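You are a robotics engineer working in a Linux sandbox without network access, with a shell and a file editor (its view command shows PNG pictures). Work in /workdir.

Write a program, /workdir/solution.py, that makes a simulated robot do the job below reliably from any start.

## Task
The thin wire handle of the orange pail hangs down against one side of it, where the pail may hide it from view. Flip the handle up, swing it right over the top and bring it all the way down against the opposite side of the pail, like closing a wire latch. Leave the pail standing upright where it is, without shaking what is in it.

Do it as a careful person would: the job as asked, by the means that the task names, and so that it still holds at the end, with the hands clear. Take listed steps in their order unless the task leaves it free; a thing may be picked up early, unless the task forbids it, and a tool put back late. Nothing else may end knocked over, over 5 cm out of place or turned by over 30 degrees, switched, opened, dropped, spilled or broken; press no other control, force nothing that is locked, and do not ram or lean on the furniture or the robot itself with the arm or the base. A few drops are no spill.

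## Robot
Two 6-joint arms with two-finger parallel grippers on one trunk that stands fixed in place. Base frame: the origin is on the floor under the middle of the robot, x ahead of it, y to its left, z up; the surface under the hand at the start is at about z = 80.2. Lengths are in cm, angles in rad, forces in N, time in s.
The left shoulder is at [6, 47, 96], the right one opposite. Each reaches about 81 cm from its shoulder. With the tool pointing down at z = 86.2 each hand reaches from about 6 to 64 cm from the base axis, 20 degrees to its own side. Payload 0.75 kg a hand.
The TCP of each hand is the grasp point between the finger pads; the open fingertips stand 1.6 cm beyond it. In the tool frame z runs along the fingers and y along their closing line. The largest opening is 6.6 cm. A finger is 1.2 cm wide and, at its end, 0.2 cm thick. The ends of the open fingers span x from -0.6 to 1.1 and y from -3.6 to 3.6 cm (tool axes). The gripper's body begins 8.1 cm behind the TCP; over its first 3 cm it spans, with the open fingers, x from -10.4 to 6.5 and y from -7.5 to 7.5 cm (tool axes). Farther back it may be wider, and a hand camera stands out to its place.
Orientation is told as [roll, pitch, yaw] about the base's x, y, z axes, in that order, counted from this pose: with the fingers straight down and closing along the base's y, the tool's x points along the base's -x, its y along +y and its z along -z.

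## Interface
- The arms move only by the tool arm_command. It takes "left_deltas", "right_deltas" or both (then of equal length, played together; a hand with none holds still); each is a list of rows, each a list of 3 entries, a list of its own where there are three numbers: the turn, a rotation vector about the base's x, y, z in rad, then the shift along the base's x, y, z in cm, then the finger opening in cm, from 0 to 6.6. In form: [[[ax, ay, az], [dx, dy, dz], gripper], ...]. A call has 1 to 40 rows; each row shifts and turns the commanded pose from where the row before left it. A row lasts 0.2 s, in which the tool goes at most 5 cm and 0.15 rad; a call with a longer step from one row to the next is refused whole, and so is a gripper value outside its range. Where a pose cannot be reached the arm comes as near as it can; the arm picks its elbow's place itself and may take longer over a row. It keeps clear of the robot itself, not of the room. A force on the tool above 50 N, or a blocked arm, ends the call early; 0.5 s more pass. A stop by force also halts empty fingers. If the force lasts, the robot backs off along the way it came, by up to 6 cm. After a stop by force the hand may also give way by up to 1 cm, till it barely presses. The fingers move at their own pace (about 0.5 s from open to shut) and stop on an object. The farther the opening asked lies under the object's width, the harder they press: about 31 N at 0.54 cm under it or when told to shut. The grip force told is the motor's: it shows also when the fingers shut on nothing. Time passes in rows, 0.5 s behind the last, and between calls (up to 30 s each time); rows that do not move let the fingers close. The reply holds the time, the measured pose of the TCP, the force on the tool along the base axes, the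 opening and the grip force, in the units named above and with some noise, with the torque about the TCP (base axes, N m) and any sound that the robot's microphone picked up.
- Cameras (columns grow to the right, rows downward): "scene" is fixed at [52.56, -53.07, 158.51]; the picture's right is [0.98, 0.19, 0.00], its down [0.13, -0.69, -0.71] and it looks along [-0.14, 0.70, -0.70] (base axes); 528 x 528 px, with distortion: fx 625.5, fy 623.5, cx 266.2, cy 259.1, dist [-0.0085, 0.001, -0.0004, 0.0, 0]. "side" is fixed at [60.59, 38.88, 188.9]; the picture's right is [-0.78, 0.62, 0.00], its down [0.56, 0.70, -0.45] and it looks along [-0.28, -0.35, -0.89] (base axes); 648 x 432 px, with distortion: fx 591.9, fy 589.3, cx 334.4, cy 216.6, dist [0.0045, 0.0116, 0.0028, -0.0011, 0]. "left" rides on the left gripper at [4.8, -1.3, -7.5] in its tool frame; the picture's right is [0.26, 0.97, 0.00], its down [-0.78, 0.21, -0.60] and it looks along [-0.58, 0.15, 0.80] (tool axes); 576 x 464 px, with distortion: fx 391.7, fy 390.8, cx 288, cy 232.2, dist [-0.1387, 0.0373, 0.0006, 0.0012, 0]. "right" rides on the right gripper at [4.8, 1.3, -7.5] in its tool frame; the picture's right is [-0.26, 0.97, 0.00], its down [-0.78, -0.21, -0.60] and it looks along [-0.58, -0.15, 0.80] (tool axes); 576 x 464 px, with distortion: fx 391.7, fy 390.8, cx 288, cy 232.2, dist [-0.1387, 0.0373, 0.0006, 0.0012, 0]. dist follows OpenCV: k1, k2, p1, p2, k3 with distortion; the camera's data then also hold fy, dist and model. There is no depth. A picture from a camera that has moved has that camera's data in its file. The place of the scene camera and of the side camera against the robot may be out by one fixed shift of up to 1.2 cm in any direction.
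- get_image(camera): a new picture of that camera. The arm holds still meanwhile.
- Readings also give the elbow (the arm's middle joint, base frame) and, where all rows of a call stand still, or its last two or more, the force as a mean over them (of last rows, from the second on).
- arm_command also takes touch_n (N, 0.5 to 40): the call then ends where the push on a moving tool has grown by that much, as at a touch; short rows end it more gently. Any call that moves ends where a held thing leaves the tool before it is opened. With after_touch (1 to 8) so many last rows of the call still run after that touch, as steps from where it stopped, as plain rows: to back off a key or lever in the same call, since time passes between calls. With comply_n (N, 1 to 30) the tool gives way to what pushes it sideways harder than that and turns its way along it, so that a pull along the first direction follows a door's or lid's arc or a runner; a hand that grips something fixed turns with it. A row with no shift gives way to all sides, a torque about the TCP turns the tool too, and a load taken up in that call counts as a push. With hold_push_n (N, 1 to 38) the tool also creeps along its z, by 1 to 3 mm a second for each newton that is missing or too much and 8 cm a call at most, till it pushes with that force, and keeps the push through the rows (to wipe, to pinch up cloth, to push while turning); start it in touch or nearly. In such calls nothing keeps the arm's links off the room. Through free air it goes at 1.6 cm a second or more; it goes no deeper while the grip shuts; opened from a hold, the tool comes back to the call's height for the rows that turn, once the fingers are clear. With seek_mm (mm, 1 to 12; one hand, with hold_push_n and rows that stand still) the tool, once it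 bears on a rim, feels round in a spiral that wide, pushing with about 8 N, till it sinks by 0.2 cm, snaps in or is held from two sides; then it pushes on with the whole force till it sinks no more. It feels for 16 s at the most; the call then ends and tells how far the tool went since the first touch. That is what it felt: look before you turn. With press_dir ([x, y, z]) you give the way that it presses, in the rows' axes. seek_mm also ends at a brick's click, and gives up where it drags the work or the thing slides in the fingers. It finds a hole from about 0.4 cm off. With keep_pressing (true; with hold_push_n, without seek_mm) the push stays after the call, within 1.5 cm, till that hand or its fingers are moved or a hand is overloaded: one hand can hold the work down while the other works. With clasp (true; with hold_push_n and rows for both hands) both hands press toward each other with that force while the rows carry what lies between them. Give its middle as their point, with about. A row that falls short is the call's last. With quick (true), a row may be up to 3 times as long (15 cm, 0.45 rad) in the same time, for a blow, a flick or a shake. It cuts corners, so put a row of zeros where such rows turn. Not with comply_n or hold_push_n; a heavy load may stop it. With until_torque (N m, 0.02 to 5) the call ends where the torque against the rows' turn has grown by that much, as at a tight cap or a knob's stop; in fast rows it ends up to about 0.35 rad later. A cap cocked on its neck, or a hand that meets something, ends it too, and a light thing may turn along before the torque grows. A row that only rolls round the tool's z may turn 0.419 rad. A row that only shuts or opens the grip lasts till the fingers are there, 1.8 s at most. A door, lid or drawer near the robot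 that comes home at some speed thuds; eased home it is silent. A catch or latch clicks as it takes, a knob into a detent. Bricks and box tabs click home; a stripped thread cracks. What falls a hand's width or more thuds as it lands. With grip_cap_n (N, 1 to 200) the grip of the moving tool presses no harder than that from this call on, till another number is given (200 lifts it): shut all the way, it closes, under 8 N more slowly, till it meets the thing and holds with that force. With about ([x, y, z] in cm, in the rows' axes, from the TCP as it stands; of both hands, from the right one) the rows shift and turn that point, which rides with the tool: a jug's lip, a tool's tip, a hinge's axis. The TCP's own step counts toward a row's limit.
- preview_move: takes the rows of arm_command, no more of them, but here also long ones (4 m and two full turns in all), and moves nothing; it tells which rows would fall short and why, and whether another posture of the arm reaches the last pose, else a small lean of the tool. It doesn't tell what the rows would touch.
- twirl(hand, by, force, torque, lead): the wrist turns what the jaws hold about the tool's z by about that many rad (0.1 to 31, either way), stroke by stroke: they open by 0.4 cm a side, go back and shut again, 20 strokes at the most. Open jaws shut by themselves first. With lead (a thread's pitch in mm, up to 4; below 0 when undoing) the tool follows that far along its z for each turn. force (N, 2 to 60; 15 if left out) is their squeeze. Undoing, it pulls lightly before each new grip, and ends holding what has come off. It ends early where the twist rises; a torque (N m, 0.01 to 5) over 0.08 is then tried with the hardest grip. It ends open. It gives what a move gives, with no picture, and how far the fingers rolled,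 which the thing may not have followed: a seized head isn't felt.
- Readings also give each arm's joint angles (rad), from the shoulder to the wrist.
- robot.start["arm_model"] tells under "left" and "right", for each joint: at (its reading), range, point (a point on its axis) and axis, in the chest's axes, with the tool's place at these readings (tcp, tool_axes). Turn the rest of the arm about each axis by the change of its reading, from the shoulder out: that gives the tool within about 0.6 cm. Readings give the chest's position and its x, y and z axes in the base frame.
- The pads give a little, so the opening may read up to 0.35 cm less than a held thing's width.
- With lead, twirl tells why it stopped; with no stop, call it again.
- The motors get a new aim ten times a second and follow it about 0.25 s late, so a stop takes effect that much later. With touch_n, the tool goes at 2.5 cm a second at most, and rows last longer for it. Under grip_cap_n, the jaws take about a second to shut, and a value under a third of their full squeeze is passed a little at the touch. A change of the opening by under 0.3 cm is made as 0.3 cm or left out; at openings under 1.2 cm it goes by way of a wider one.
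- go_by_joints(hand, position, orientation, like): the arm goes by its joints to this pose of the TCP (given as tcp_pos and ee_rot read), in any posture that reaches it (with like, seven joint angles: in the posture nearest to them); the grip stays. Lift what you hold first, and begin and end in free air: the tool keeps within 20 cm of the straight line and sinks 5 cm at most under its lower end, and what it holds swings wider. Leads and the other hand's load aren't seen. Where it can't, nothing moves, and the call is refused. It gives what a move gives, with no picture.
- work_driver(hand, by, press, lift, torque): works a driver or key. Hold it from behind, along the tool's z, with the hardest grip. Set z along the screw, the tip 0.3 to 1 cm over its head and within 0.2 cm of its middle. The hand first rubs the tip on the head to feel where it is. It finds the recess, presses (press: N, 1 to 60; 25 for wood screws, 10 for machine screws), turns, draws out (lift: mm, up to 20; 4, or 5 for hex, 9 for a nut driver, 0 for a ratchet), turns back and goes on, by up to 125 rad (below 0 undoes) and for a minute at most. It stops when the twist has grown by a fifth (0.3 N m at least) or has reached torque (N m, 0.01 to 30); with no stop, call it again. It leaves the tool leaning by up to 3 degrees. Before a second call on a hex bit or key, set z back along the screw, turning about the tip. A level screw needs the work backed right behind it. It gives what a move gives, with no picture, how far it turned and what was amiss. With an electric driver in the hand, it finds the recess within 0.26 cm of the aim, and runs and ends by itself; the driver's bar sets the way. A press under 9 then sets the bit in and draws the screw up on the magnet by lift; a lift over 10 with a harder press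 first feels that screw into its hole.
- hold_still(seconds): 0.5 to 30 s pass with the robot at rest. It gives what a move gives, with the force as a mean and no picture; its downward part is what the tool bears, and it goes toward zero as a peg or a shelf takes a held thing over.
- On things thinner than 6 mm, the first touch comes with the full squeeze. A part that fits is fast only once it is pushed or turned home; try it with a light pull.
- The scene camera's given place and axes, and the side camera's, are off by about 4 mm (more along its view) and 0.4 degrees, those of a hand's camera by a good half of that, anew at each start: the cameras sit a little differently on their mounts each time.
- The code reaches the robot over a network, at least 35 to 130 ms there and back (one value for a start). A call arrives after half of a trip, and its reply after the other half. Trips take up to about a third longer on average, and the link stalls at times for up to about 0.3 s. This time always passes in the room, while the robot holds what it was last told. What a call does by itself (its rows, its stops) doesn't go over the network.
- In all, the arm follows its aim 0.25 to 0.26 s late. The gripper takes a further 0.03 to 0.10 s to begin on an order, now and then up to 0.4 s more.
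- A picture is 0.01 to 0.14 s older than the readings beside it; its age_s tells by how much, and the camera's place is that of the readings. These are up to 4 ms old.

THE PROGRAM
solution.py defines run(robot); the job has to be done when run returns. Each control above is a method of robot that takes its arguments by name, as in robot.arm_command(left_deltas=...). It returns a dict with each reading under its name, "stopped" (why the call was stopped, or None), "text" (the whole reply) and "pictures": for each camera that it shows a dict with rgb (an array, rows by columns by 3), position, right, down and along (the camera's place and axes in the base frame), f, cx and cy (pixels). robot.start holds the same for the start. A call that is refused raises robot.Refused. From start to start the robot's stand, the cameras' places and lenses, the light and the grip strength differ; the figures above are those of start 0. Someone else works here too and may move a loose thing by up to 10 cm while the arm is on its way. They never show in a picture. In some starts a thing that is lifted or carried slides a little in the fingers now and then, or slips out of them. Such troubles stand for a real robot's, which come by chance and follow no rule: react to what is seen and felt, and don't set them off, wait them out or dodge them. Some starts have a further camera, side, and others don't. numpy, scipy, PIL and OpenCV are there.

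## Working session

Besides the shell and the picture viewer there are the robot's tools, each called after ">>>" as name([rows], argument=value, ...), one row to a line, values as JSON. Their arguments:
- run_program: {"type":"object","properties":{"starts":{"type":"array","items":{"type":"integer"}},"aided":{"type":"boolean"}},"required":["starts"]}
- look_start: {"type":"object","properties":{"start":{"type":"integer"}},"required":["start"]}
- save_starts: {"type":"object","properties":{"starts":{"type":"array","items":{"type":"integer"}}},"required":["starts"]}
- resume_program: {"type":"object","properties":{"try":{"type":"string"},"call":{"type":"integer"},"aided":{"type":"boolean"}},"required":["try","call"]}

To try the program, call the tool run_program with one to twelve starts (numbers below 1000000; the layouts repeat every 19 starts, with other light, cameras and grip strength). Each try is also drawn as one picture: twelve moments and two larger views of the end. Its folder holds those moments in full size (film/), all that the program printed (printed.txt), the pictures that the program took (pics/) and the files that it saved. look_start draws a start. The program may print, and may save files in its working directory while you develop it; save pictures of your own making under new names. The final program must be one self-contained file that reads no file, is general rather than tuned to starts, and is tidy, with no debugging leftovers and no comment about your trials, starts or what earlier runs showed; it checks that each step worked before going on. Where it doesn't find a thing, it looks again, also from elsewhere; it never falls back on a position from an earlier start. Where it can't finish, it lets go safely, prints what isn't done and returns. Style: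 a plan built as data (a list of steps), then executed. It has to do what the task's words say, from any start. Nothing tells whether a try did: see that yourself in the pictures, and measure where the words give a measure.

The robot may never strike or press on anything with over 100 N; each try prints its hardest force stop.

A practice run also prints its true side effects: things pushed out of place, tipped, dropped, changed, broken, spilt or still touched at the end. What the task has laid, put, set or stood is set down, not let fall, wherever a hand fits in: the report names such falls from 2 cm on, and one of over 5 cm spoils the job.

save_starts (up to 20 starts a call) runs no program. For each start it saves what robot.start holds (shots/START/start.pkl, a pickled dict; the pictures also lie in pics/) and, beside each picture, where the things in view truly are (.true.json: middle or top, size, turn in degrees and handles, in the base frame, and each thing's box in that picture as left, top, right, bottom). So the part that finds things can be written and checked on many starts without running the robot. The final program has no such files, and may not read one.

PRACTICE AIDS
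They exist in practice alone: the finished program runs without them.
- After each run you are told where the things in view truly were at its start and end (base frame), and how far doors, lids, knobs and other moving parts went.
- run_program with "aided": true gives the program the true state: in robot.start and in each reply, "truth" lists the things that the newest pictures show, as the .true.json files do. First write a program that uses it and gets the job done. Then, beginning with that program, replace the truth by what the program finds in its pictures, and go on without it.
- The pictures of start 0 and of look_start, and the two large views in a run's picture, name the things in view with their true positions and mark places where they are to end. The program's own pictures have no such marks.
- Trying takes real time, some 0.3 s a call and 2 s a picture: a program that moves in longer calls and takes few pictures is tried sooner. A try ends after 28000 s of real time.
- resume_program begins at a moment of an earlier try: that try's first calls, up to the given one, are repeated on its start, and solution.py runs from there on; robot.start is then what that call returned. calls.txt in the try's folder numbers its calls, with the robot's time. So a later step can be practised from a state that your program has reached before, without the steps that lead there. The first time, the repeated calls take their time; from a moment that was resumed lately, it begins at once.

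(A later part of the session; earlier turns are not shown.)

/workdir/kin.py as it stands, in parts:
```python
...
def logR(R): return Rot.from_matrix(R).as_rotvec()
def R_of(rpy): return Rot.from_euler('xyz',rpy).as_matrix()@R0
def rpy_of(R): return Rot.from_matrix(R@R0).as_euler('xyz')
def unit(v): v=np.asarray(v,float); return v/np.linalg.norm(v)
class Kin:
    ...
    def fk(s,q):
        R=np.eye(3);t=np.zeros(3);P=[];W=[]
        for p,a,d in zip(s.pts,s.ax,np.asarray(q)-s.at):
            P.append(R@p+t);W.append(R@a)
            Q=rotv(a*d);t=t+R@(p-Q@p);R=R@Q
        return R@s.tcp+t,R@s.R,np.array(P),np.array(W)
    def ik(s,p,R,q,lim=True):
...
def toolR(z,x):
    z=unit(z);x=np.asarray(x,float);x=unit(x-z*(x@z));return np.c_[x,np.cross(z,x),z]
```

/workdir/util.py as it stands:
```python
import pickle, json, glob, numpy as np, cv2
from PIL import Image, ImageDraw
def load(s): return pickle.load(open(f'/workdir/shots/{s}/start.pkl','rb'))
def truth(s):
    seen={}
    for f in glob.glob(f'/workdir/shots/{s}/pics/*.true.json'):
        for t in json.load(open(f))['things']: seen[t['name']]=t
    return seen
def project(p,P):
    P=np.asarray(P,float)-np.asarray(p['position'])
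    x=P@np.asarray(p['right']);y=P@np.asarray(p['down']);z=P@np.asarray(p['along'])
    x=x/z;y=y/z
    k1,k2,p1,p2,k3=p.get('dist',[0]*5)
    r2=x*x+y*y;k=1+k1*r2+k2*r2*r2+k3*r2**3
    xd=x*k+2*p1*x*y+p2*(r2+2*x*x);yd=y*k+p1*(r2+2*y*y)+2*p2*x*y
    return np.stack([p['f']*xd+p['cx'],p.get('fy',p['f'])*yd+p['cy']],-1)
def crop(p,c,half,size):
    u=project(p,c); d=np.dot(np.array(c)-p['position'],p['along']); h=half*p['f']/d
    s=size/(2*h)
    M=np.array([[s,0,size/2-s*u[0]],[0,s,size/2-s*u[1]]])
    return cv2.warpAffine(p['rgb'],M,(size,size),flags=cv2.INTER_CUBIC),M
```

View /workdir/runs/002_start0/film.png

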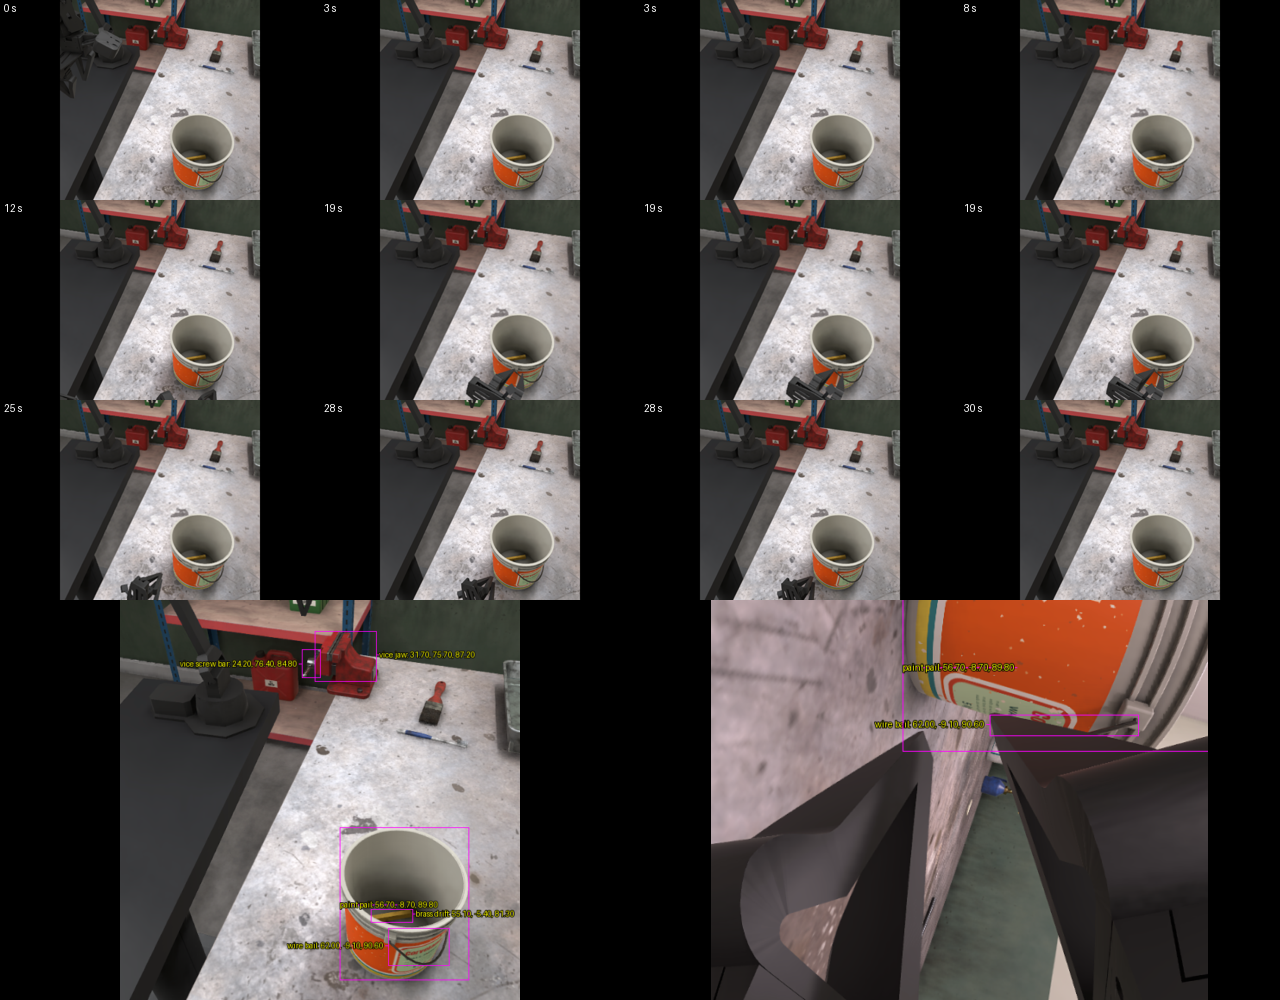

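```bash
cd /workdir; cat > sheet.py <<'EOF'
import sys,glob,os
from PIL import Image, ImageDraw
def sheet(files,out,cols=4,W=480):
    ims=[Image.open(f).convert('RGB') for f in files]
    H=int(W*ims[0].height/ims[0].width)
    im=Image.new('RGB',(W*cols,H*((len(ims)+cols-1)//cols)))
    for k,(i,f) in enumerate(zip(ims,files)):
        i=i.resize((W,H));ImageDraw.Draw(i).text((3,3),os.path.basename(f),fill=(255,255,0));im.paste(i,((k%cols)*W,(k//cols)*H))
    im.save(out)
if __name__=='__main__':
    sheet(sys.argv[3:],'viz/s.png',int(sys.argv[1]),int(sys.argv[2]))
EOF
python3 sheet.py 4 450 $(ls runs/002_start0/pics/*right.png | tail -n +3)
```

```text
(no output)
```

View /workdir/viz/s.png

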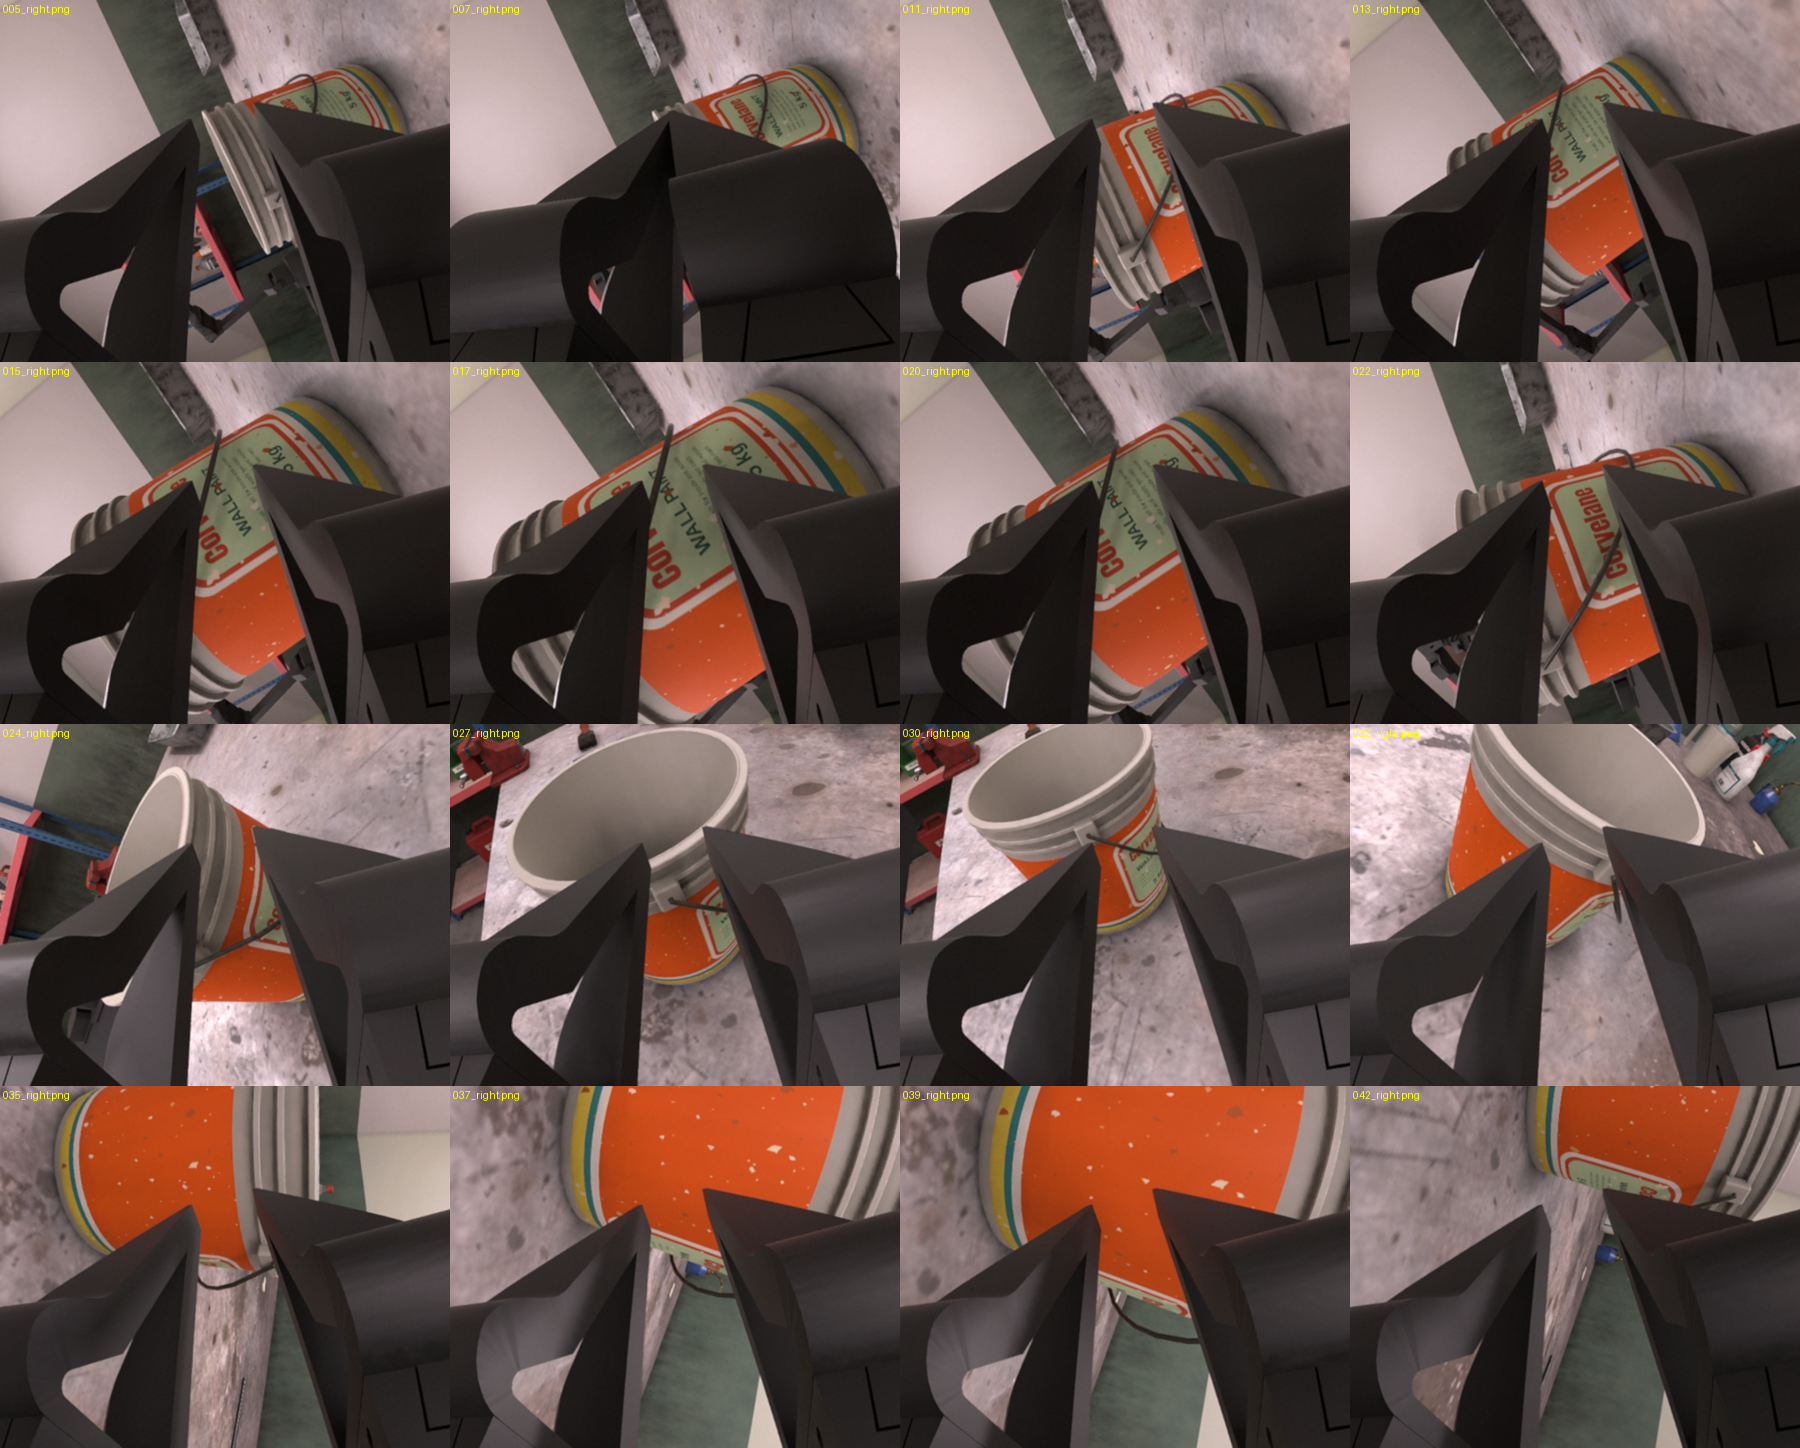

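```bash
cd /workdir; cat > t2.py <<'EOF'
from util import *
from kin import *
np.set_printoptions(precision=2,suppress=True,linewidth=170)
st,log=pickle.load(open('runs/002_start0/log.pkl','rb'))
K=Kin(st,'right');qp=None
for tag,c,r,p,R in log:
    if c!='right':continue
    q=np.array(r['right_joint angles']);pp,RR,_,_=K.fk(q)
    pm,Rm=np.array(r['right_tcp_pos']),R_of(r['right_ee_rot'])
    qc,e=K.ik(p,R,q);qm,e=K.ik(pm,Rm,q)
    pic=r['pictures']['right'];Rc=np.c_[pic['right'],pic['down'],pic['along']]
    print(tag.ljust(24),'fk',pp-pm,np.degrees(logR(RR@Rm.T)),'lag',np.degrees(qc-qm)[[0,1,3,4,5,6]],'mv',np.degrees(q-qp)[[0,1,3,4,5,6]].round() if qp is not None else '',Rm.T@(pic['position']-pm));qp=q
print(r['truth'])
EOF
python3 t2.py
```

```text
Traceback (most recent call last):
  File "/workdir/t2.py", line 8, in <module>
    q=np.array(r['right_joint angles']);pp,RR,_,_=K.fk(q)
               ~^^^^^^^^^^^^^^^^^^^^^^
KeyError: 'right_joint angles'
```

```bash
cd /workdir; python3 -c "
import pickle
st,log=pickle.load(open('runs/002_start0/log.pkl','rb'))
r=log[0][2];print(r.keys());print(r['text']);print(r['truth']);print({k:v for k,v in r['pictures']['right'].items() if k!='rgb'})
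"; grep -c arm_command runs/002_start0/calls.txt; cat runs/002_start0/calls.txt | tr '\n' ';'
```

```text
dict_keys(['stopped', 'text', 'taken', 'truth', 'pictures'])
taken
[{'name': 'wire bail', 'centre': [62.0, -9.1, 90.6], 'handles': [[65.4, -9.4, 86.6]], 'moves': 'turns', 'axis': [-0.08, -1.0, 0.0], 'pivot': [56.7, -8.7, 96.7], 'now': -139.0, 'shut_open': [139.0, 0.0]}, {'name': 'oily rag', 'centre': [80.9, -48.6, 80.9], 'corners': [[88.1, -44.2, 80.5], [75.7, -43.0, 80.3], [71.9, -52.6, 80.3], [84.3, -54.7, 80.3]], 'top_z': 82.8, 'own_corners': [[75.7, -43.0, 80.3], [71.9, -52.6, 80.3], [84.3, -54.7, 80.3], [88.1, -44.2, 80.5]], 'lies_open': 0.93}, {'name': 'wire brush', 'centre': [60.7, -59.2, 82.3], 'size': [26.6, 3.0, 4.0], 'yaw': -23.0, 'tilt': 0, 'foot_top_z': [80.2, 84.3], 'handles': [[53.7, -56.3, 83.5]]}, {'name': 'paint pail', 'centre': [56.7, -8.7, 89.8], 'size': [19.8, 18.1, 19.0], 'yaw': -95.0, 'tilt': 0, 'foot_top_z': [80.2, 99.3]}, {'name': 'brass drift', 'centre': [55.1, -5.4, 81.3], 'size': [10.0, 1.4, 1.6], 'yaw': 21.0, 'tilt': 30, 'foot_top_z': [80.3, 82.4]}, {'name': 'vice jaw', 'centre': [31.7, 75.7, 87.2], 'moves': 'slides', 'axis': [-1.0, 0.08, 0.0], 'now': 0.0, 'shut_open': [0.0, 8.0]}, {'name': 'vice screw bar', 'centre': [24.2, 76.4, 84.8], 'handles': [[24.0, 76.4, 84.8]], 'moves': 'turns', 'axis': [-1.0, 0.08, 0.0], 'pivot': [25.8, 76.2, 84.8], 'now': 0.0, 'shut_open': [0.0, 200.0]}]
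{'position': array([ 65.37, -46.15, 100.99]), 'right': array([-0.411 , -0.0964, -0.9065]), 'down': array([-0.8942, -0.1508,  0.4215]), 'along': array([-0.1773,  0.9838, -0.0242]), 'f': 391.7, 'cx': 288.0, 'cy': 232.2, 'fy': 390.8, 'dist': array([-0.1387,  0.0373,  0.0006,  0.0012,  0.    ]), 'model': 'radial', 'age_s': 0.09}
17
1 2.4 s go_by_joints;2 2.5 s get_image;3 2.6 s get_image;4 4.0 s arm_command;5 4.1 s get_image;6 5.1 s arm_command;7 5.2 s get_image;8 6.3 s arm_command;9 7.9 s arm_command;10 8.0 s get_image;11 9.4 s arm_command;12 9.5 s get_image;13 10.9 s arm_command;14 11.0 s get_image;15 12.0 s arm_command;16 12.1 s get_image;17 12.2 s get_image;18 13.3 s arm_command;19 13.4 s get_image;20 14.8 s arm_command;21 14.9 s get_image;22 16.9 s arm_command;23 17.0 s get_image;24 19.1 s arm_command;25 19.2 s get_image;26 19.3 s get_image;27 20.9 s arm_command;28 21.1 s get_image;29 23.1 s arm_command;30 23.2 s get_image;31 25.4 s arm_command;32 25.5 s get_image;33 26.9 s arm_command;34 27.0 s get_image;35 28.0 s arm_command;36 28.1 s get_image;37 28.2 s get_image;38 30.0 s arm_command;39 30.1 s get_image;
```

```bash
cd /workdir; cat > rec.py <<'EOF'
import pickle as _pickle
class Rec:
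    def __init__(s,robot): s._r=robot;s.log=[];s.start=robot.start;s.Refused=robot.Refused
    def __getattr__(s,n):
        def f(**k):
            r=getattr(s._r,n)(**k);s.log.append((n,k,r));return r
        return f
    def note(s,*a): s.log.append(('note',a,None))
    def save(s): _pickle.dump((s.start,s.log),open('log.pkl','wb'))
EOF
cat > body2.py <<'EOF'
Z=np.array([0,0,1.])
def run(robot):
    robot=Rec(robot)
    try: main(robot)
    finally: robot.save()
def main(robot):
    np.set_printoptions(precision=2,suppress=True,linewidth=150)
    st=robot.start
    t=[x for x in st['truth'] if x['name']=='wire bail'][0]
    pv=np.array(t['pivot']);a=unit(t['axis']);u=np.cross(Z,a)
    hand='right' if pv[1]<0 else 'left'
    if hand=='left':a=-a
    K=Kin(st,hand)
    def pose(th,roll,r,w,psi=20,pit=15):
        ps,pi_=np.radians([psi,pit]);z=(-a*np.cos(ps)+u*np.sin(ps))*np.cos(pi_)-Z*np.sin(pi_)
        T,T2=np.radians([th,roll])
        return pv+r*(np.sin(T)*u+np.cos(T)*Z)+w*a,toolR(z,np.sin(T2)*u+np.cos(T2)*Z)
    def meas(r): return np.array(r[hand+'_tcp_pos']),R_of(r[hand+'_ee_rot'])
    def snap(cams=None):
        for c in cams or [hand]: robot.get_image(camera=c)
    p,R=pose(0,0,16,22,20,30)
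    q,e=K.ik(p,R,[0.3,0.7,0,1.2,1.2,1.2,1.2]);print(q,e)
    r=robot.go_by_joints(hand=hand,position=list(p),orientation=list(rpy_of(R)),like=list(q))
    cmd=[p,R];robot.note('cmd',p,R)
    def go(p,R,g=6.6,v=2.):
        dp=p-cmd[0];w=logR(R@cmd[1].T)
        n=int(max(np.linalg.norm(dp)/v,np.linalg.norm(w)/0.12))+1
        r=robot.arm_command(**{hand+'_deltas':[[list(w/n),list(dp/n),g]]*n})
        cmd[:]=p,R;robot.note('cmd',p,R)
        if r['stopped']:print(r['text'])
        return r
    snap([hand,'scene'])
    for arg in [(45,45,14,20),(90,90,10,22),(139,110,7,22),(139,110,7,15),(139,110,7,22),(45,45,14,17),(0,0,12,16),(-45,-45,12,18),(-100,-90,9,20,0,15),(-139,-110,7,18,10,15),(-139,-110,7,15,10,15)]:
        go(*pose(*arg));snap()
    for th in list(range(-139,140,7))+list(range(139,-140,-7)):
        go(*pose(th,np.interp(th,[-139,-90,90,139],[-110,-90,90,110]),9,17),2.5)
    robot.hold_still(seconds=3)
    p,R=pose(-139,-110,9,17)
    for d in (Z,a,u):
        for k in list(range(1,9))+list(range(7,-1,-1)):
            go(p+0.5*k*d,R,2.5)
EOF
cat kin.py rec.py body2.py > solution.py
```

```text
(no output)
```

>>> run_program(starts=[1,15,13], aided=true)

```text
start 1: the program ran to its end; ended at 130 s after 154 calls; force stops 0; side effects: none; picture: runs/003_start1/film.png
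truly, at the start (base frame, cm): wire bail middle [64.7, -19.1, 90.7], turned to -139.0 degrees (shut 139.0, open 0.0); vice jaw middle [37.6, 66.8, 87.4], slid to 0.0 (shut 0.0, open 8.0); vice screw bar middle [30.1, 67.7, 85.0], turned to 0.0 degrees (shut 0.0, open 200.0)
truly, at the end (base frame, cm): wire bail middle [64.7, -19.1, 90.7], turned to -139.0 degrees (shut 139.0, open 0.0); paint pail middle [59.4, -18.5, 89.9], turned -97.0 degrees; brass drift middle [57.9, -15.2, 81.5], turned 19.0 degrees; vice jaw middle [37.6, 66.8, 87.4], slid to 0.0 (shut 0.0, open 8.0); vice screw bar middle [30.1, 67.7, 85.0], turned to 0.0 degrees (shut 0.0, open 200.0); wire brush middle [61.6, -69.1, 82.4], turned -25.0 degrees; oily rag middle [82.1, -59.3, 81.0], its own corners [[77.1, -53.5, 80.4], [73.0, -62.9, 80.4], [85.3, -65.5, 80.4], [89.5, -55.2, 80.7]], 93% lying open
truly, parts that move: wire bail turns from 139 (shut) to 0 (open) degrees: -139 at the start, -139 to -139 on the way, -139 at the end; vice jaw slides from 0 (shut) to 80 (open) mm: 0 at the start, 0 to 0 on the way, 0 at the end; vice screw bar turns from 0 (shut) to 200 (open) degrees: 0 at the start, 0 to 0 on the way, 0 at the end
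[-0.2   0.27  0.    1.31  1.04  1.33  1.69] 0.007557139490313017

start 15: the program ran to its end; ended at 140 s after 154 calls; force stops 0; side effects: none; picture: runs/003_start15/film.png
truly, at the start (base frame, cm): wire bail middle [62.4, 8.0, 89.7], turned to -139.0 degrees (shut 139.0, open 0.0); paint pail middle [57.0, 7.7, 88.9], turned -86.0 degrees
truly, at the end (base frame, cm): wire bail middle [62.4, 8.0, 89.7], turned to -139.0 degrees (shut 139.0, open 0.0); brass drift middle [55.0, 10.7, 80.4], turned 30.0 degrees; paint pail middle [57.0, 7.7, 88.9], turned -86.0 degrees; old toothbrush middle [53.4, 67.6, 80.2], turned -1.0 degrees
truly, parts that move: wire bail turns from 139 (shut) to 0 (open) degrees: -139 at the start, -139 to -139 on the way, -139 at the end
[0.03 0.24 0.   1.4  1.03 1.16 1.74] 0.0013196451603684036

start 13: the program ran to its end; ended at 139 s after 154 calls; force stops 0; side effects: none; picture: runs/003_start13/film.png
truly, at the start (base frame, cm): wire bail middle [54.5, -1.1, 91.1], turned to -139.0 degrees (shut 139.0, open 0.0); old toothbrush middle [49.1, 58.9, 81.5], turned -5.0 degrees
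truly, at the end (base frame, cm): wire bail middle [54.5, -1.1, 91.1], turned to -139.0 degrees (shut 139.0, open 0.0); paint pail middle [49.1, -1.1, 90.2], turned -90.0 degrees; brass drift middle [47.3, 2.0, 81.8], turned 26.0 degrees; wire brush middle [57.4, -51.1, 82.7], turned -18.0 degrees; oily rag middle [76.6, -38.8, 81.3], its own corners [[71.0, -33.7, 80.8], [68.0, -43.5, 80.8], [80.5, -44.6, 80.8], [83.5, -33.9, 81.0]], 93% lying open; old toothbrush middle [49.1, 58.9, 81.5], turned -5.0 degrees
truly, parts that move: wire bail turns from 139 (shut) to 0 (open) degrees: -139 at the start, -139 to -139 on the way, -139 at the end
[0.2  0.07 0.   1.58 1.01 1.06 1.79] 0.004167027635968946
```

```bash
cd /workdir; python3 -c "import matplotlib; print(matplotlib.__version__)"; cat > t3.py <<'EOF'
from util import *
from kin import *
import sys
np.set_printoptions(precision=2,suppress=True,linewidth=170)
def series(run,hand):
    st,log=pickle.load(open(f'runs/{run}/log.pkl','rb'))
    K=Kin(st,hand);out=[]
    for n,k,r in log:
        if n in('arm_command','go_by_joints'): last=r
        if n=='note' and k[0]=='cmd':
            r=last;p,R=k[1:]
            q=np.array(r[hand+'_joint angles']);pp,RR,_,_=K.fk(q)
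            pm,Rm=np.array(r[hand+'_tcp_pos']),R_of(r[hand+'_ee_rot'])
            qc,e=K.ik(p,R,q);qm,e=K.ik(pm,Rm,q)
            out.append(dict(q=q,qm=qm,qc=qc,fk=pp-pm,err=pm-p,pics=list(r.get('pictures',{})),F=np.array(r[hand+'_ft_force']),M=np.array(r[hand+'_moment'])))
    return out
if __name__=='__main__':
    o=series('003_start1','right');J=[0,1,3,4,5,6]
    print(np.abs([x['fk'] for x in o]).max(0),o[3]['pics'])
    for i,(a,b) in enumerate(zip(o,o[1:])):
        if i<55 or i>90:print(i,'err',b['err'],'lag',np.degrees(b['qc']-b['qm'])[J],'mv',np.degrees(b['qm']-a['qm'])[J].round(1))
EOF
python3 t3.py
```

```text
[0.07 0.08 0.11] []
0 err [-0.16 -0.21 -1.1 ] lag [ 0.18 -0.26 -0.94  0.82 -0.09  0.31] mv [  0.6  22.7 -14.7  17.4  -4.3  30.9]
1 err [-0.05  0.02 -0.42] lag [-0.05 -0.38  0.36  0.85 -0.14  0.19] mv [-1.9  6.7  6.2  4.1 -0.7 28.1]
2 err [-0.09  0.05 -2.47] lag [-0.02 -3.1   1.02  0.72 -0.27 -0.04] mv [-0.7 -1.6 19.3  5.2 -1.2  4.7]
3 err [-0.25 -0.12 -2.61] lag [ 0.18 -2.81  0.36  0.63 -0.2   0.01] mv [ 8.2 -0.7  1.5  5.3 -6.7 -0.3]
4 err [-0.44  0.2  -2.53] lag [-0.16 -2.32 -0.57  0.26  0.37  0.09] mv [-8.1 -0.1  0.1 -4.9  6.1  0.2]
5 err [ 0.22 -0.26 -2.62] lag [ 0.18 -1.9  -0.86  0.34  0.14 -0.39] mv [  5.7  -2.9 -26.8  -9.   -0.9 -31.4]
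6 err [ 0.47 -0.21 -2.13] lag [ 0.17 -2.35  0.05  0.4  -0.09 -0.35] mv [  1.2 -20.8  29.9   4.   -2.8 -51.7]
7 err [ 0.47 -0.06 -1.41] lag [-0.02 -2.34  0.74  0.63 -0.13 -0.84] mv [ -2.9 -11.9  23.5   3.9   1.4 -60.1]
8 err [-0.28  0.09 -0.43] lag [-0.06 -0.   -0.85  0.08  0.46 -0.57] mv [ -4.   18.8  -7.8 -10.   16.7 -58.6]
9 err [-0.5  -0.11 -0.44] lag [ 0.24  0.01 -0.77  0.71 -0.09 -0.82] mv [  3.    5.8  -1.4   9.1  -9.7 -24.4]
10 err [-0.37 -0.2  -0.51] lag [ 0.33 -0.35 -0.32  0.79 -0.35 -0.44] mv [ 4.   0.3 -0.3  2.8 -2.6 -0.2]
11 err [-0.33  0.23 -1.71] lag [-0.13 -2.44  0.61  1.12 -0.35 -0.7 ] mv [ -1.2  -1.3  10.4   9.2  -5.1 -11.7]
12 err [-0.25  0.08 -1.7 ] lag [-0.05 -2.29  0.08  0.18 -0.01  0.42] mv [-0.1 -2.3  2.4  0.8 -0.4  1.9]
13 err [-0.13  0.03 -1.65] lag [-0.   -2.36  0.26  0.19 -0.03 -0.11] mv [-0.1 -2.1  1.4 -0.3 -0.   3.9]
14 err [-0.1   0.03 -1.48] lag [-0.02 -2.08  0.3   0.46  0.1  -0.39] mv [ 0.  -2.4  1.2 -0.7 -0.2  4.1]
15 err [-0.08 -0.   -1.44] lag [ 0.05 -2.11  0.12  0.1  -0.11  0.34] mv [-0.1 -2.1  1.1 -0.2  0.1  3.4]
16 err [-0.14 -0.   -1.41] lag [ 0.04 -1.94 -0.16 -0.05 -0.07  0.39] mv [-0.  -2.2  0.8 -0.5 -0.2  4.4]
17 err [-0.07  0.   -1.38] lag [ 0.04 -1.99  0.01  0.1  -0.15 -0.09] mv [-0.  -1.8 -0.  -0.9 -0.1  5.3]
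18 err [-0.25 -0.04 -1.7 ] lag [ 0.15 -2.15 -0.29  0.49 -0.2   0.04] mv [-0.1 -1.5  0.  -1.2 -0.1  4.9]
19 err [-0.42 -0.02 -1.7 ] lag [ 0.17 -1.88 -0.83  0.23 -0.31  0.04] mv [-0.  -1.7 -0.1 -0.7  0.   9.5]
20 err [-0.33 -0.05 -1.77] lag [ 0.17 -1.93 -0.72  0.37 -0.17  0.13] mv [ 0.  -1.1 -1.1 -1.1 -0.2  9.7]
21 err [-0.24 -0.06 -1.81] lag [ 0.16 -1.98 -0.79  0.09 -0.14  0.06] mv [ 0.  -0.8 -1.3 -0.7 -0.1 10. ]
22 err [-0.24 -0.12 -1.97] lag [ 0.23 -2.05 -0.91  0.16 -0.09  0.19] mv [-0.1 -0.5 -1.6 -1.  -0.   9.9]
23 err [-0.23 -0.11 -1.94] lag [ 0.19 -1.88 -1.01  0.15 -0.    0.05] mv [ 0.  -0.3 -1.9 -0.9 -0.1 10.2]
24 err [-0.14 -0.15 -1.84] lag [ 0.21 -1.73 -0.95  0.1   0.07  0.37] mv [-0.   0.  -2.3 -0.9 -0.   9.6]
25 err [-0.26 -0.12 -1.55] lag [ 0.23 -1.24 -1.1   0.11 -0.13  0.46] mv [-0.  -0.  -2.3 -0.9  0.3  9.7]
26 err [-0.19 -0.17 -0.85] lag [ 0.24 -0.48 -0.68  0.36 -0.04 -0.22] mv [ 0.   0.  -3.  -1.   0.  10.3]
27 err [-0.21 -0.19 -0.66] lag [ 0.26 -0.2  -0.74  0.28  0.02  0.16] mv [ 0.   0.8 -2.7 -0.7  0.1  9. ]
28 err [-0.19 -0.14 -0.7 ] lag [ 0.22 -0.32 -0.72  0.12 -0.1   0.28] mv [ 0.   1.4 -2.9 -0.5  0.2  8.9]
29 err [-0.21 -0.18 -0.73] lag [ 0.26 -0.26 -0.86  0.08 -0.09  0.42] mv [-0.   1.5 -2.8 -0.6  0.1  8.6]
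30 err [-0.32 -0.19 -0.73] lag [ 0.24  0.05 -1.19  0.23  0.13  0.31] mv [ 0.   1.4 -2.7 -0.7 -0.1  8.5]
31 err [-0.22 -0.21 -0.76] lag [ 0.29 -0.19 -1.04 -0.07 -0.05  0.76] mv [-0.   2.1 -3.1 -0.2  0.3  7.6]
32 err [-0.16 -0.25 -0.77] lag [ 0.31 -0.3  -0.82  0.09 -0.07  0.48] mv [-0.   2.1 -3.1 -0.5  0.1  8. ]
33 err [-0.22 -0.24 -0.72] lag [ 0.27 -0.06 -0.99  0.22  0.11  0.32] mv [ 0.1  1.8 -2.7 -0.5 -0.1  7.6]
34 err [-0.09 -0.22 -0.7 ] lag [ 0.23 -0.29 -0.6   0.25  0.07  0.12] mv [ 0.1  2.4 -3.2 -0.3  0.1  7.4]
35 err [-0.32 -0.12 -0.76] lag [ 0.15  0.07 -1.28  0.14  0.09  0.54] mv [ 0.1  1.8 -1.9 -0.1  0.   6.5]
36 err [-0.22 -0.15 -0.72] lag [ 0.16 -0.04 -1.09  0.04  0.18  0.52] mv [ 0.   2.2 -2.6 -0.  -0.1  6.7]
37 err [-0.26 -0.14 -0.78] lag [ 0.15 -0.   -1.14  0.27  0.16  0.27] mv [ 0.   2.1 -2.2 -0.3  0.   6.7]
38 err [-0.26 -0.12 -0.76] lag [ 0.14 -0.04 -1.08  0.2   0.11  0.4 ] mv [ 0.   2.  -1.9  0.1  0.   6.1]
39 err [-0.28 -0.14 -0.79] lag [ 0.13  0.02 -1.13  0.38  0.17  0.45] mv [ 0.   1.9 -1.6 -0.1 -0.1  6.1]
40 err [-0.3  -0.11 -0.88] lag [ 0.14 -0.11 -1.15  0.24  0.01  0.47] mv [-0.   1.9 -1.2  0.4  0.1  5.9]
41 err [-0.28 -0.13 -0.88] lag [ 0.11 -0.02 -1.22  0.36  0.29  0.51] mv [ 0.   1.5 -0.8  0.2 -0.4  5.8]
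42 err [-0.4  -0.1  -0.86] lag [ 0.11  0.12 -1.35  0.54  0.14  0.52] mv [-0.   1.3 -0.3  0.2  0.   5.7]
43 err [-0.4  -0.08 -0.87] lag [ 0.13 -0.02 -1.33  0.22 -0.01  0.7 ] mv [-0.   1.4 -0.   0.8 -0.   5.5]
44 err [-0.34 -0.08 -0.85] lag [ 0.12 -0.26 -0.7   0.67 -0.18  0.17] mv [ 0.   1.2 -0.2  0.2  0.   4.9]
45 err [-0.09 -0.13 -0.33] lag [ 0.12 -0.12 -0.04  0.67 -0.    0.29] mv [ 0.   0.7  0.1  0.7 -0.4  1.1]
46 err [-0.11 -0.12 -0.34] lag [ 0.13 -0.14 -0.17  0.39 -0.06  0.53] mv [-0.   0.6  1.3  1.1 -0.1  0.8]
47 err [-0.04 -0.11 -0.37] lag [ 0.1  -0.36  0.36  0.85 -0.12 -0.17] mv [ 0.   0.6  1.   0.4 -0.1  1.6]
48 err [-0.1  -0.13 -0.4 ] lag [ 0.12 -0.21  0.    0.69  0.02  0.38] mv [-0.   0.   2.2  1.1 -0.3  0.2]
49 err [-0.06 -0.11 -0.38] lag [ 0.1  -0.24 -0.13  0.21  0.12  0.61] mv [ 0.  -0.   2.3  1.4 -0.2  0.5]
50 err [-0.04 -0.09 -0.59] lag [ 0.08 -0.53  0.01  0.18  0.13  0.38] mv [ 0.   0.1  2.3  1.  -0.1  0.9]
51 err [-0.17 -0.07 -0.92] lag [ 0.08 -0.77 -0.05  0.49  0.12  0.14] mv [-0.  -0.   1.9  0.4 -0.   0.7]
52 err [-0.46 -0.06 -1.13] lag [ 0.09 -0.45 -1.26 -0.08  0.21 -0.02] mv [-0.   0.  -1.3 -0.4 -0.1 -0.5]
53 err [-0.46 -0.09 -1.03] lag [ 0.11 -0.22 -1.29  0.21  0.26 -0.27] mv [-0.  -0.1 -2.3 -1.3  0.  -0.4]
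54 err [-0.43 -0.09 -1.08] lag [ 0.09 -0.26 -1.22  0.39  0.3  -0.19] mv [ 0.   0.  -2.1 -1.1  0.1 -0.8]
91 err [-0.42 -0.1  -0.37] lag [ 0.24  0.01 -0.66  0.55  0.   -0.73] mv [-0.   0.9 -1.8 -0.4  0.1 -1. ]
92 err [-0.42 -0.1  -0.92] lag [ 0.22 -0.77 -0.62  0.35  0.02 -0.31] mv [ 0.   0.  -0.  -0.1 -0.1  0.4]
93 err [-0.49 -0.07 -1.49] lag [ 0.22 -1.58 -0.53  0.49 -0.07 -0.31] mv [ 0.   0.  -0.1 -0.5  0.   0.9]
94 err [-0.53 -0.07 -2.04] lag [ 0.2  -2.25 -0.58  0.4   0.04 -0.16] mv [ 0.  -0.1  0.  -0.3 -0.2  0.7]
95 err [-0.55 -0.06 -2.06] lag [ 0.21 -2.28 -0.57  0.53 -0.05 -0.28] mv [-0.  -0.7 -0.1 -0.5  0.   1. ]
96 err [-0.45 -0.09 -2.07] lag [ 0.22 -2.34 -0.47  0.46  0.01 -0.32] mv [-0.  -0.7 -0.2 -0.3 -0.1  0.9]
97 err [-0.48 -0.08 -2.02] lag [ 0.21 -2.2  -0.59  0.47  0.01 -0.34] mv [ 0.  -0.9  0.  -0.4 -0.1  0.9]
98 err [-0.4  -0.06 -1.98] lag [ 0.14 -2.15 -0.54  0.36  0.13 -0.43] mv [ 0.1 -0.8 -0.1 -0.3 -0.2  1. ]
99 err [-0.39 -0.06 -1.47] lag [ 0.15 -1.46 -0.42  0.69  0.13 -0.71] mv [-0.   0.  -0.   0.   0.1 -0.6]
100 err [-0.33 -0.09 -0.94] lag [ 0.16 -0.72 -0.38  0.77  0.27 -0.63] mv [-0.  -0.   0.   0.3 -0.1 -1. ]
101 err [-0.26 -0.11 -0.38] lag [ 0.16  0.01 -0.31  0.83  0.31 -0.74] mv [-0.   0.  -0.   0.3  0.  -0.8]
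102 err [-0.25 -0.13 -0.21] lag [ 0.19  0.23 -0.26  0.96  0.3  -0.85] mv [-0.   0.5 -0.   0.2  0.1 -0.8]
103 err [-0.22 -0.14 -0.24] lag [ 0.19  0.19 -0.18  1.06  0.4  -0.92] mv [ 0.   0.8 -0.1  0.3 -0.  -0.8]
104 err [-0.17 -0.14 -0.23] lag [ 0.18  0.14 -0.17  0.82  0.39 -0.59] mv [ 0.   0.8  0.   0.6  0.1 -1.2]
105 err [-0.18 -0.14 -0.3 ] lag [ 0.18  0.03 -0.17  0.81  0.38 -0.6 ] mv [-0.   0.9 -0.   0.3  0.1 -0.8]
106 err [-0.19 -0.13 -0.22] lag [ 0.17  0.17 -0.2   0.84  0.41 -0.71] mv [ 0.   0.6  0.   0.3  0.1 -0.7]
107 err [-0.16 -0.05 -0.19] lag [ 0.03  0.17 -0.25  0.5   0.44 -0.73] mv [-0.6  0.   0.  -0.3  0.4  0.1]
108 err [-0.18 -0.06 -0.22] lag [ 0.06  0.14 -0.25  0.59  0.42 -0.59] mv [-0.8  0.  -0.  -0.7  0.5 -0.1]
109 err [-0.2  -0.03 -0.27] lag [ 0.02  0.12 -0.29  0.58  0.49 -0.64] mv [-0.7  0.  -0.  -0.6  0.4  0.1]
110 err [-0.21  0.06 -0.33] lag [-0.12  0.05 -0.35  0.41  0.56 -0.5 ] mv [-0.6  0.1 -0.  -0.5  0.4 -0.1]
111 err [-0.28  0.03 -0.34] lag [-0.03  0.07 -0.46  0.47  0.45 -0.51] mv [-0.9  0.   0.  -0.7  0.6  0.1]
112 err [-0.34 -0.04 -0.33] lag [ 0.09  0.14 -0.57  0.56  0.38 -0.47] mv [-0.9 -0.   0.  -0.7  0.5  0. ]
113 err [-0.31  0.02 -0.36] lag [ 0.    0.07 -0.51  0.5   0.43 -0.51] mv [-0.7  0.1 -0.2 -0.6  0.4  0.1]
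114 err [-0.29  0.03 -0.38] lag [ 0.   -0.03 -0.38  0.61  0.37 -0.55] mv [-0.8  0.2 -0.3 -0.8  0.5  0.1]
115 err [-0.34 -0.17 -0.35] lag [ 0.34 -0.08 -0.34  0.84  0.   -0.53] mv [ 0.4 -0.   0.1  0.4 -0.1 -0.1]
116 err [-0.26 -0.17 -0.31] lag [ 0.31 -0.12 -0.24  0.67 -0.02 -0.45] mv [ 0.8 -0.   0.   0.8 -0.4 -0.2]
117 err [-0.21 -0.19 -0.33] lag [ 0.35 -0.25 -0.03  0.83 -0.11 -0.55] mv [ 0.7  0.1 -0.1  0.5 -0.4  0. ]
118 err [-0.18 -0.22 -0.33] lag [ 0.38 -0.29  0.04  0.87 -0.12 -0.6 ] mv [ 0.7 -0.   0.   0.6 -0.4 -0. ]
119 err [-0.14 -0.19 -0.3 ] lag [ 0.33 -0.27  0.1   0.84 -0.09 -0.62] mv [ 0.8 -0.   0.   0.7 -0.5 -0.1]
120 err [-0.14 -0.24 -0.32] lag [ 0.4  -0.31  0.11  0.89 -0.13 -0.61] mv [ 0.7  0.   0.   0.6 -0.4 -0.1]
121 err [-0.1  -0.21 -0.28] lag [ 0.34 -0.28  0.16  0.84 -0.08 -0.57] mv [ 0.8 -0.  -0.   0.7 -0.5 -0.1]
122 err [-0.08 -0.23 -0.3 ] lag [ 0.36 -0.29  0.12  0.74 -0.03 -0.52] mv [ 0.8  0.   0.1  0.7 -0.5 -0.1]
123 err [-0.46 -0.17 -0.35] lag [ 0.34  0.09 -0.81  0.48 -0.03 -0.23] mv [ 0.   0.2 -0.3  0.  -0.1  0.4]
124 err [-0.49 -0.17 -0.4 ] lag [ 0.34  0.05 -0.87  0.44 -0.05 -0.11] mv [ 0.   0.6 -1.1 -0.2 -0.1  0.6]
125 err [-0.48 -0.2  -0.44] lag [ 0.37  0.   -0.88  0.43 -0.05 -0.18] mv [-0.   0.6 -1.2 -0.3 -0.1  0.8]
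126 err [-0.47 -0.12 -0.41] lag [ 0.25  0.04 -0.86  0.36 -0.01 -0.11] mv [ 0.1  0.6 -1.2 -0.2 -0.1  0.6]
127 err [-0.44 -0.05 -0.38] lag [ 0.14  0.08 -0.84  0.3   0.06 -0.17] mv [ 0.1  0.6 -1.3 -0.2 -0.1  0.8]
128 err [-0.46 -0.06 -0.37] lag [ 0.15  0.14 -0.81  0.49  0.09 -0.35] mv [-0.   0.5 -1.3 -0.5 -0.1  0.9]
129 err [-0.5  -0.06 -0.38] lag [ 0.18  0.11 -0.87  0.46 -0.05 -0.31] mv [-0.   0.6 -1.2 -0.3  0.1  0.7]
130 err [-0.5  -0.06 -0.41] lag [ 0.17  0.1  -0.94  0.38 -0.02 -0.22] mv [ 0.   0.6 -1.2 -0.2 -0.1  0.6]
131 err [-0.13 -0.1  -0.51] lag [ 0.16 -0.5   0.13  0.72  0.03 -0.68] mv [ 0.  -0.   0.2 -0.1  0.  -0.3]
132 err [-0.2  -0.1  -1.04] lag [ 0.16 -1.09  0.09  0.77  0.15 -0.54] mv [-0.  -0.   1.3  0.2 -0.1 -0.9]
133 err [-0.17 -0.09 -1.47] lag [ 0.14 -1.76  0.33  0.81  0.17 -0.65] mv [ 0.   0.1  1.   0.2  0.  -0.6]
134 err [-0.31 -0.09 -1.89] lag [ 0.15 -2.19  0.14  0.77  0.24 -0.6 ] mv [-0.  -0.2  1.4  0.3 -0.  -0.8]
135 err [-0.32 -0.1  -1.84] lag [ 0.16 -2.09  0.06  0.76  0.31 -0.51] mv [-0.  -0.7  1.3  0.3 -0.  -0.8]
136 err [-0.34 -0.06 -1.9 ] lag [ 0.09 -2.16  0.01  0.66  0.4  -0.38] mv [ 0.1 -0.5  1.3  0.4 -0.  -0.8]
137 err [-0.2  -0.09 -1.8 ] lag [ 0.11 -2.18  0.33  0.81  0.43 -0.7 ] mv [-0.  -0.6  0.9  0.1  0.  -0.4]
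138 err [-0.21 -0.09 -1.81] lag [ 0.12 -2.21  0.3   0.78  0.43 -0.63] mv [-0.  -0.5  1.2  0.3  0.1 -0.8]Traceback (most recent call last):
  File "<string>", line 1, in <module>
    import matplotlib; print(matplotlib.__version__)
    ^^^^^^^^^^^^^^^^^
ModuleNotFoundError: No module named 'matplotlib'
```

```bash
cd /workdir; python3 sheet.py 4 450 $(ls runs/003_start15/pics/*left.png | tail -n +2 | head -12)
```

```text
(no output)
```

View /workdir/viz/s.png

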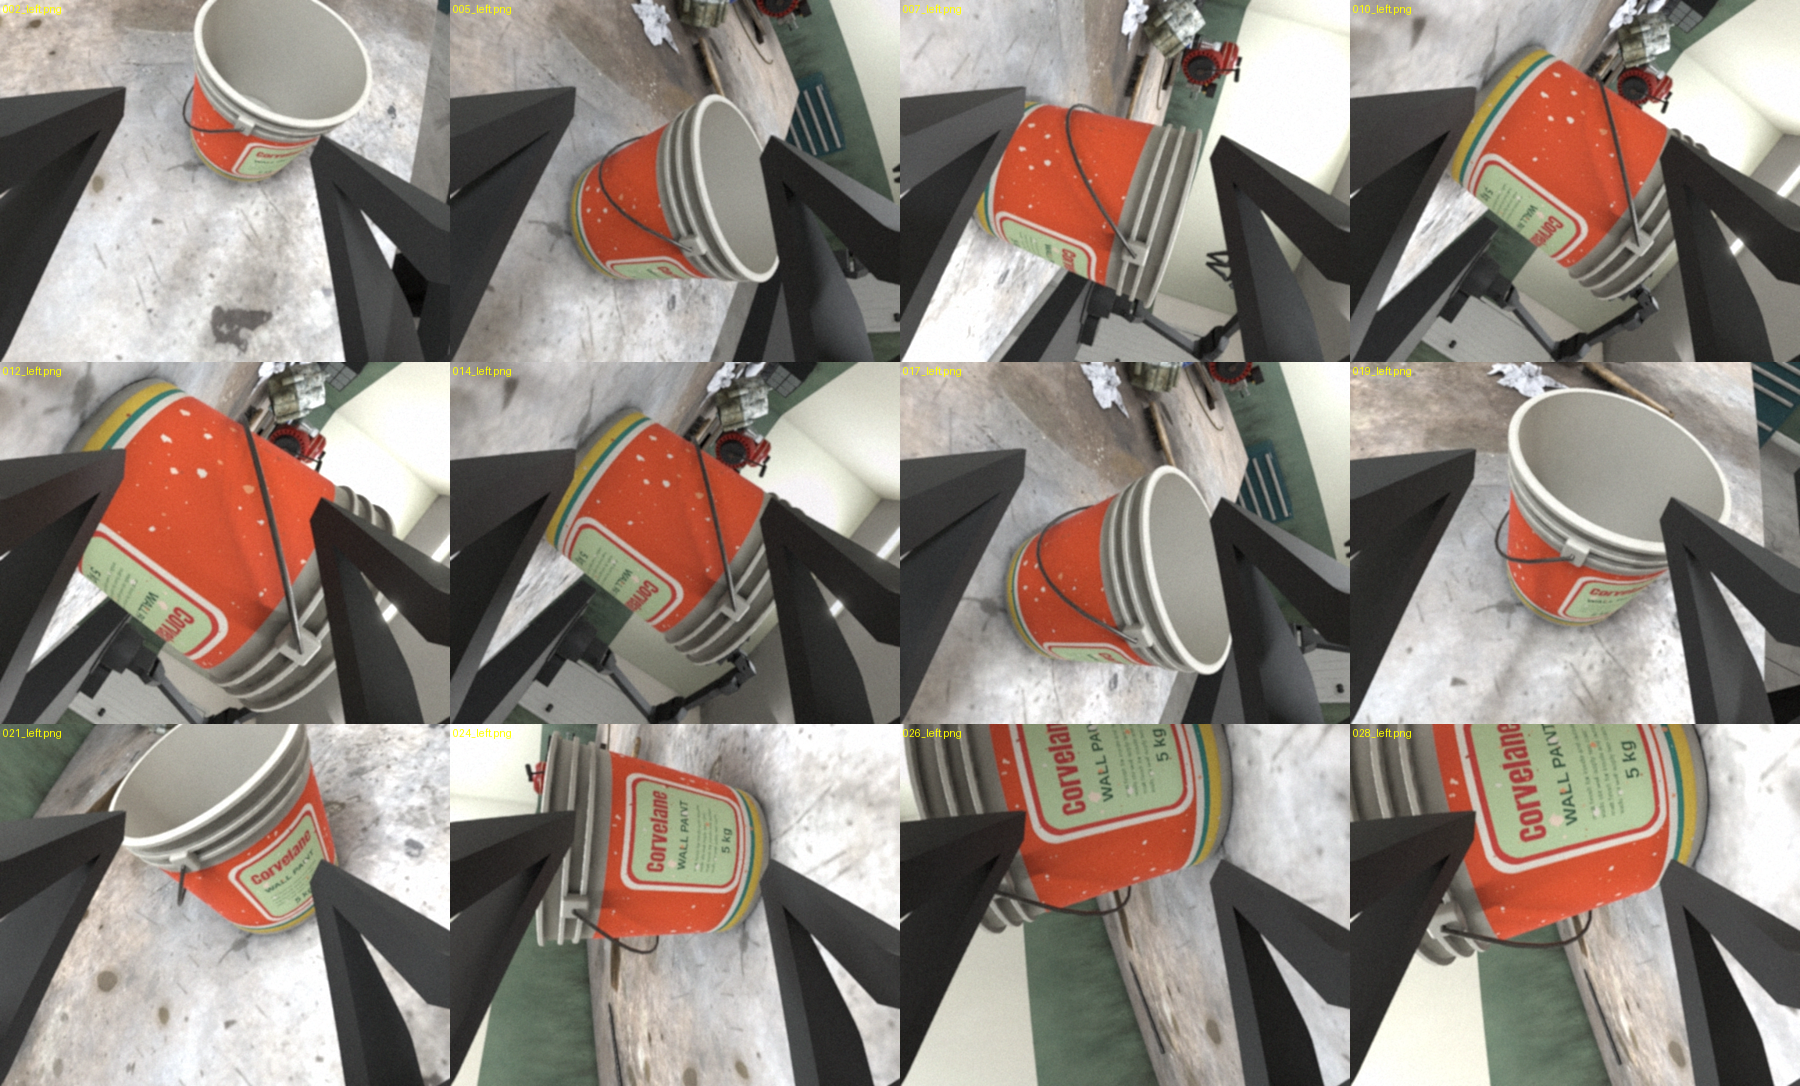

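```bash
cd /workdir; python3 -c "
from util import *
ims=[]
for f in ('002','005','007'):
    im=np.array(Image.open(f'runs/002_start0/pics/{f}_right.png').convert('RGB')).astype(float)
    im=(255*(im/255)**0.5).astype(np.uint8)
    c=cv2.resize(im[100:260,130:460],None,fx=4,fy=4,interpolation=cv2.INTER_CUBIC)
    for x in range(140,460,20): cv2.putText(c,str(x),((x-130)*4-10,12),0,0.4,(0,0,255));cv2.line(c,((x-130)*4+2,14),((x-130)*4+2,24),(0,0,255))
    for y in range(120,260,20): cv2.putText(c,str(y),(0,(y-100)*4+6),0,0.4,(0,0,255));cv2.line(c,(26,(y-100)*4+2),(36,(y-100)*4+2),(0,0,255))
    ims.append(c)
Image.fromarray(np.vstack(ims)).save('viz/z.png')
"
```

```text
(no output)
```

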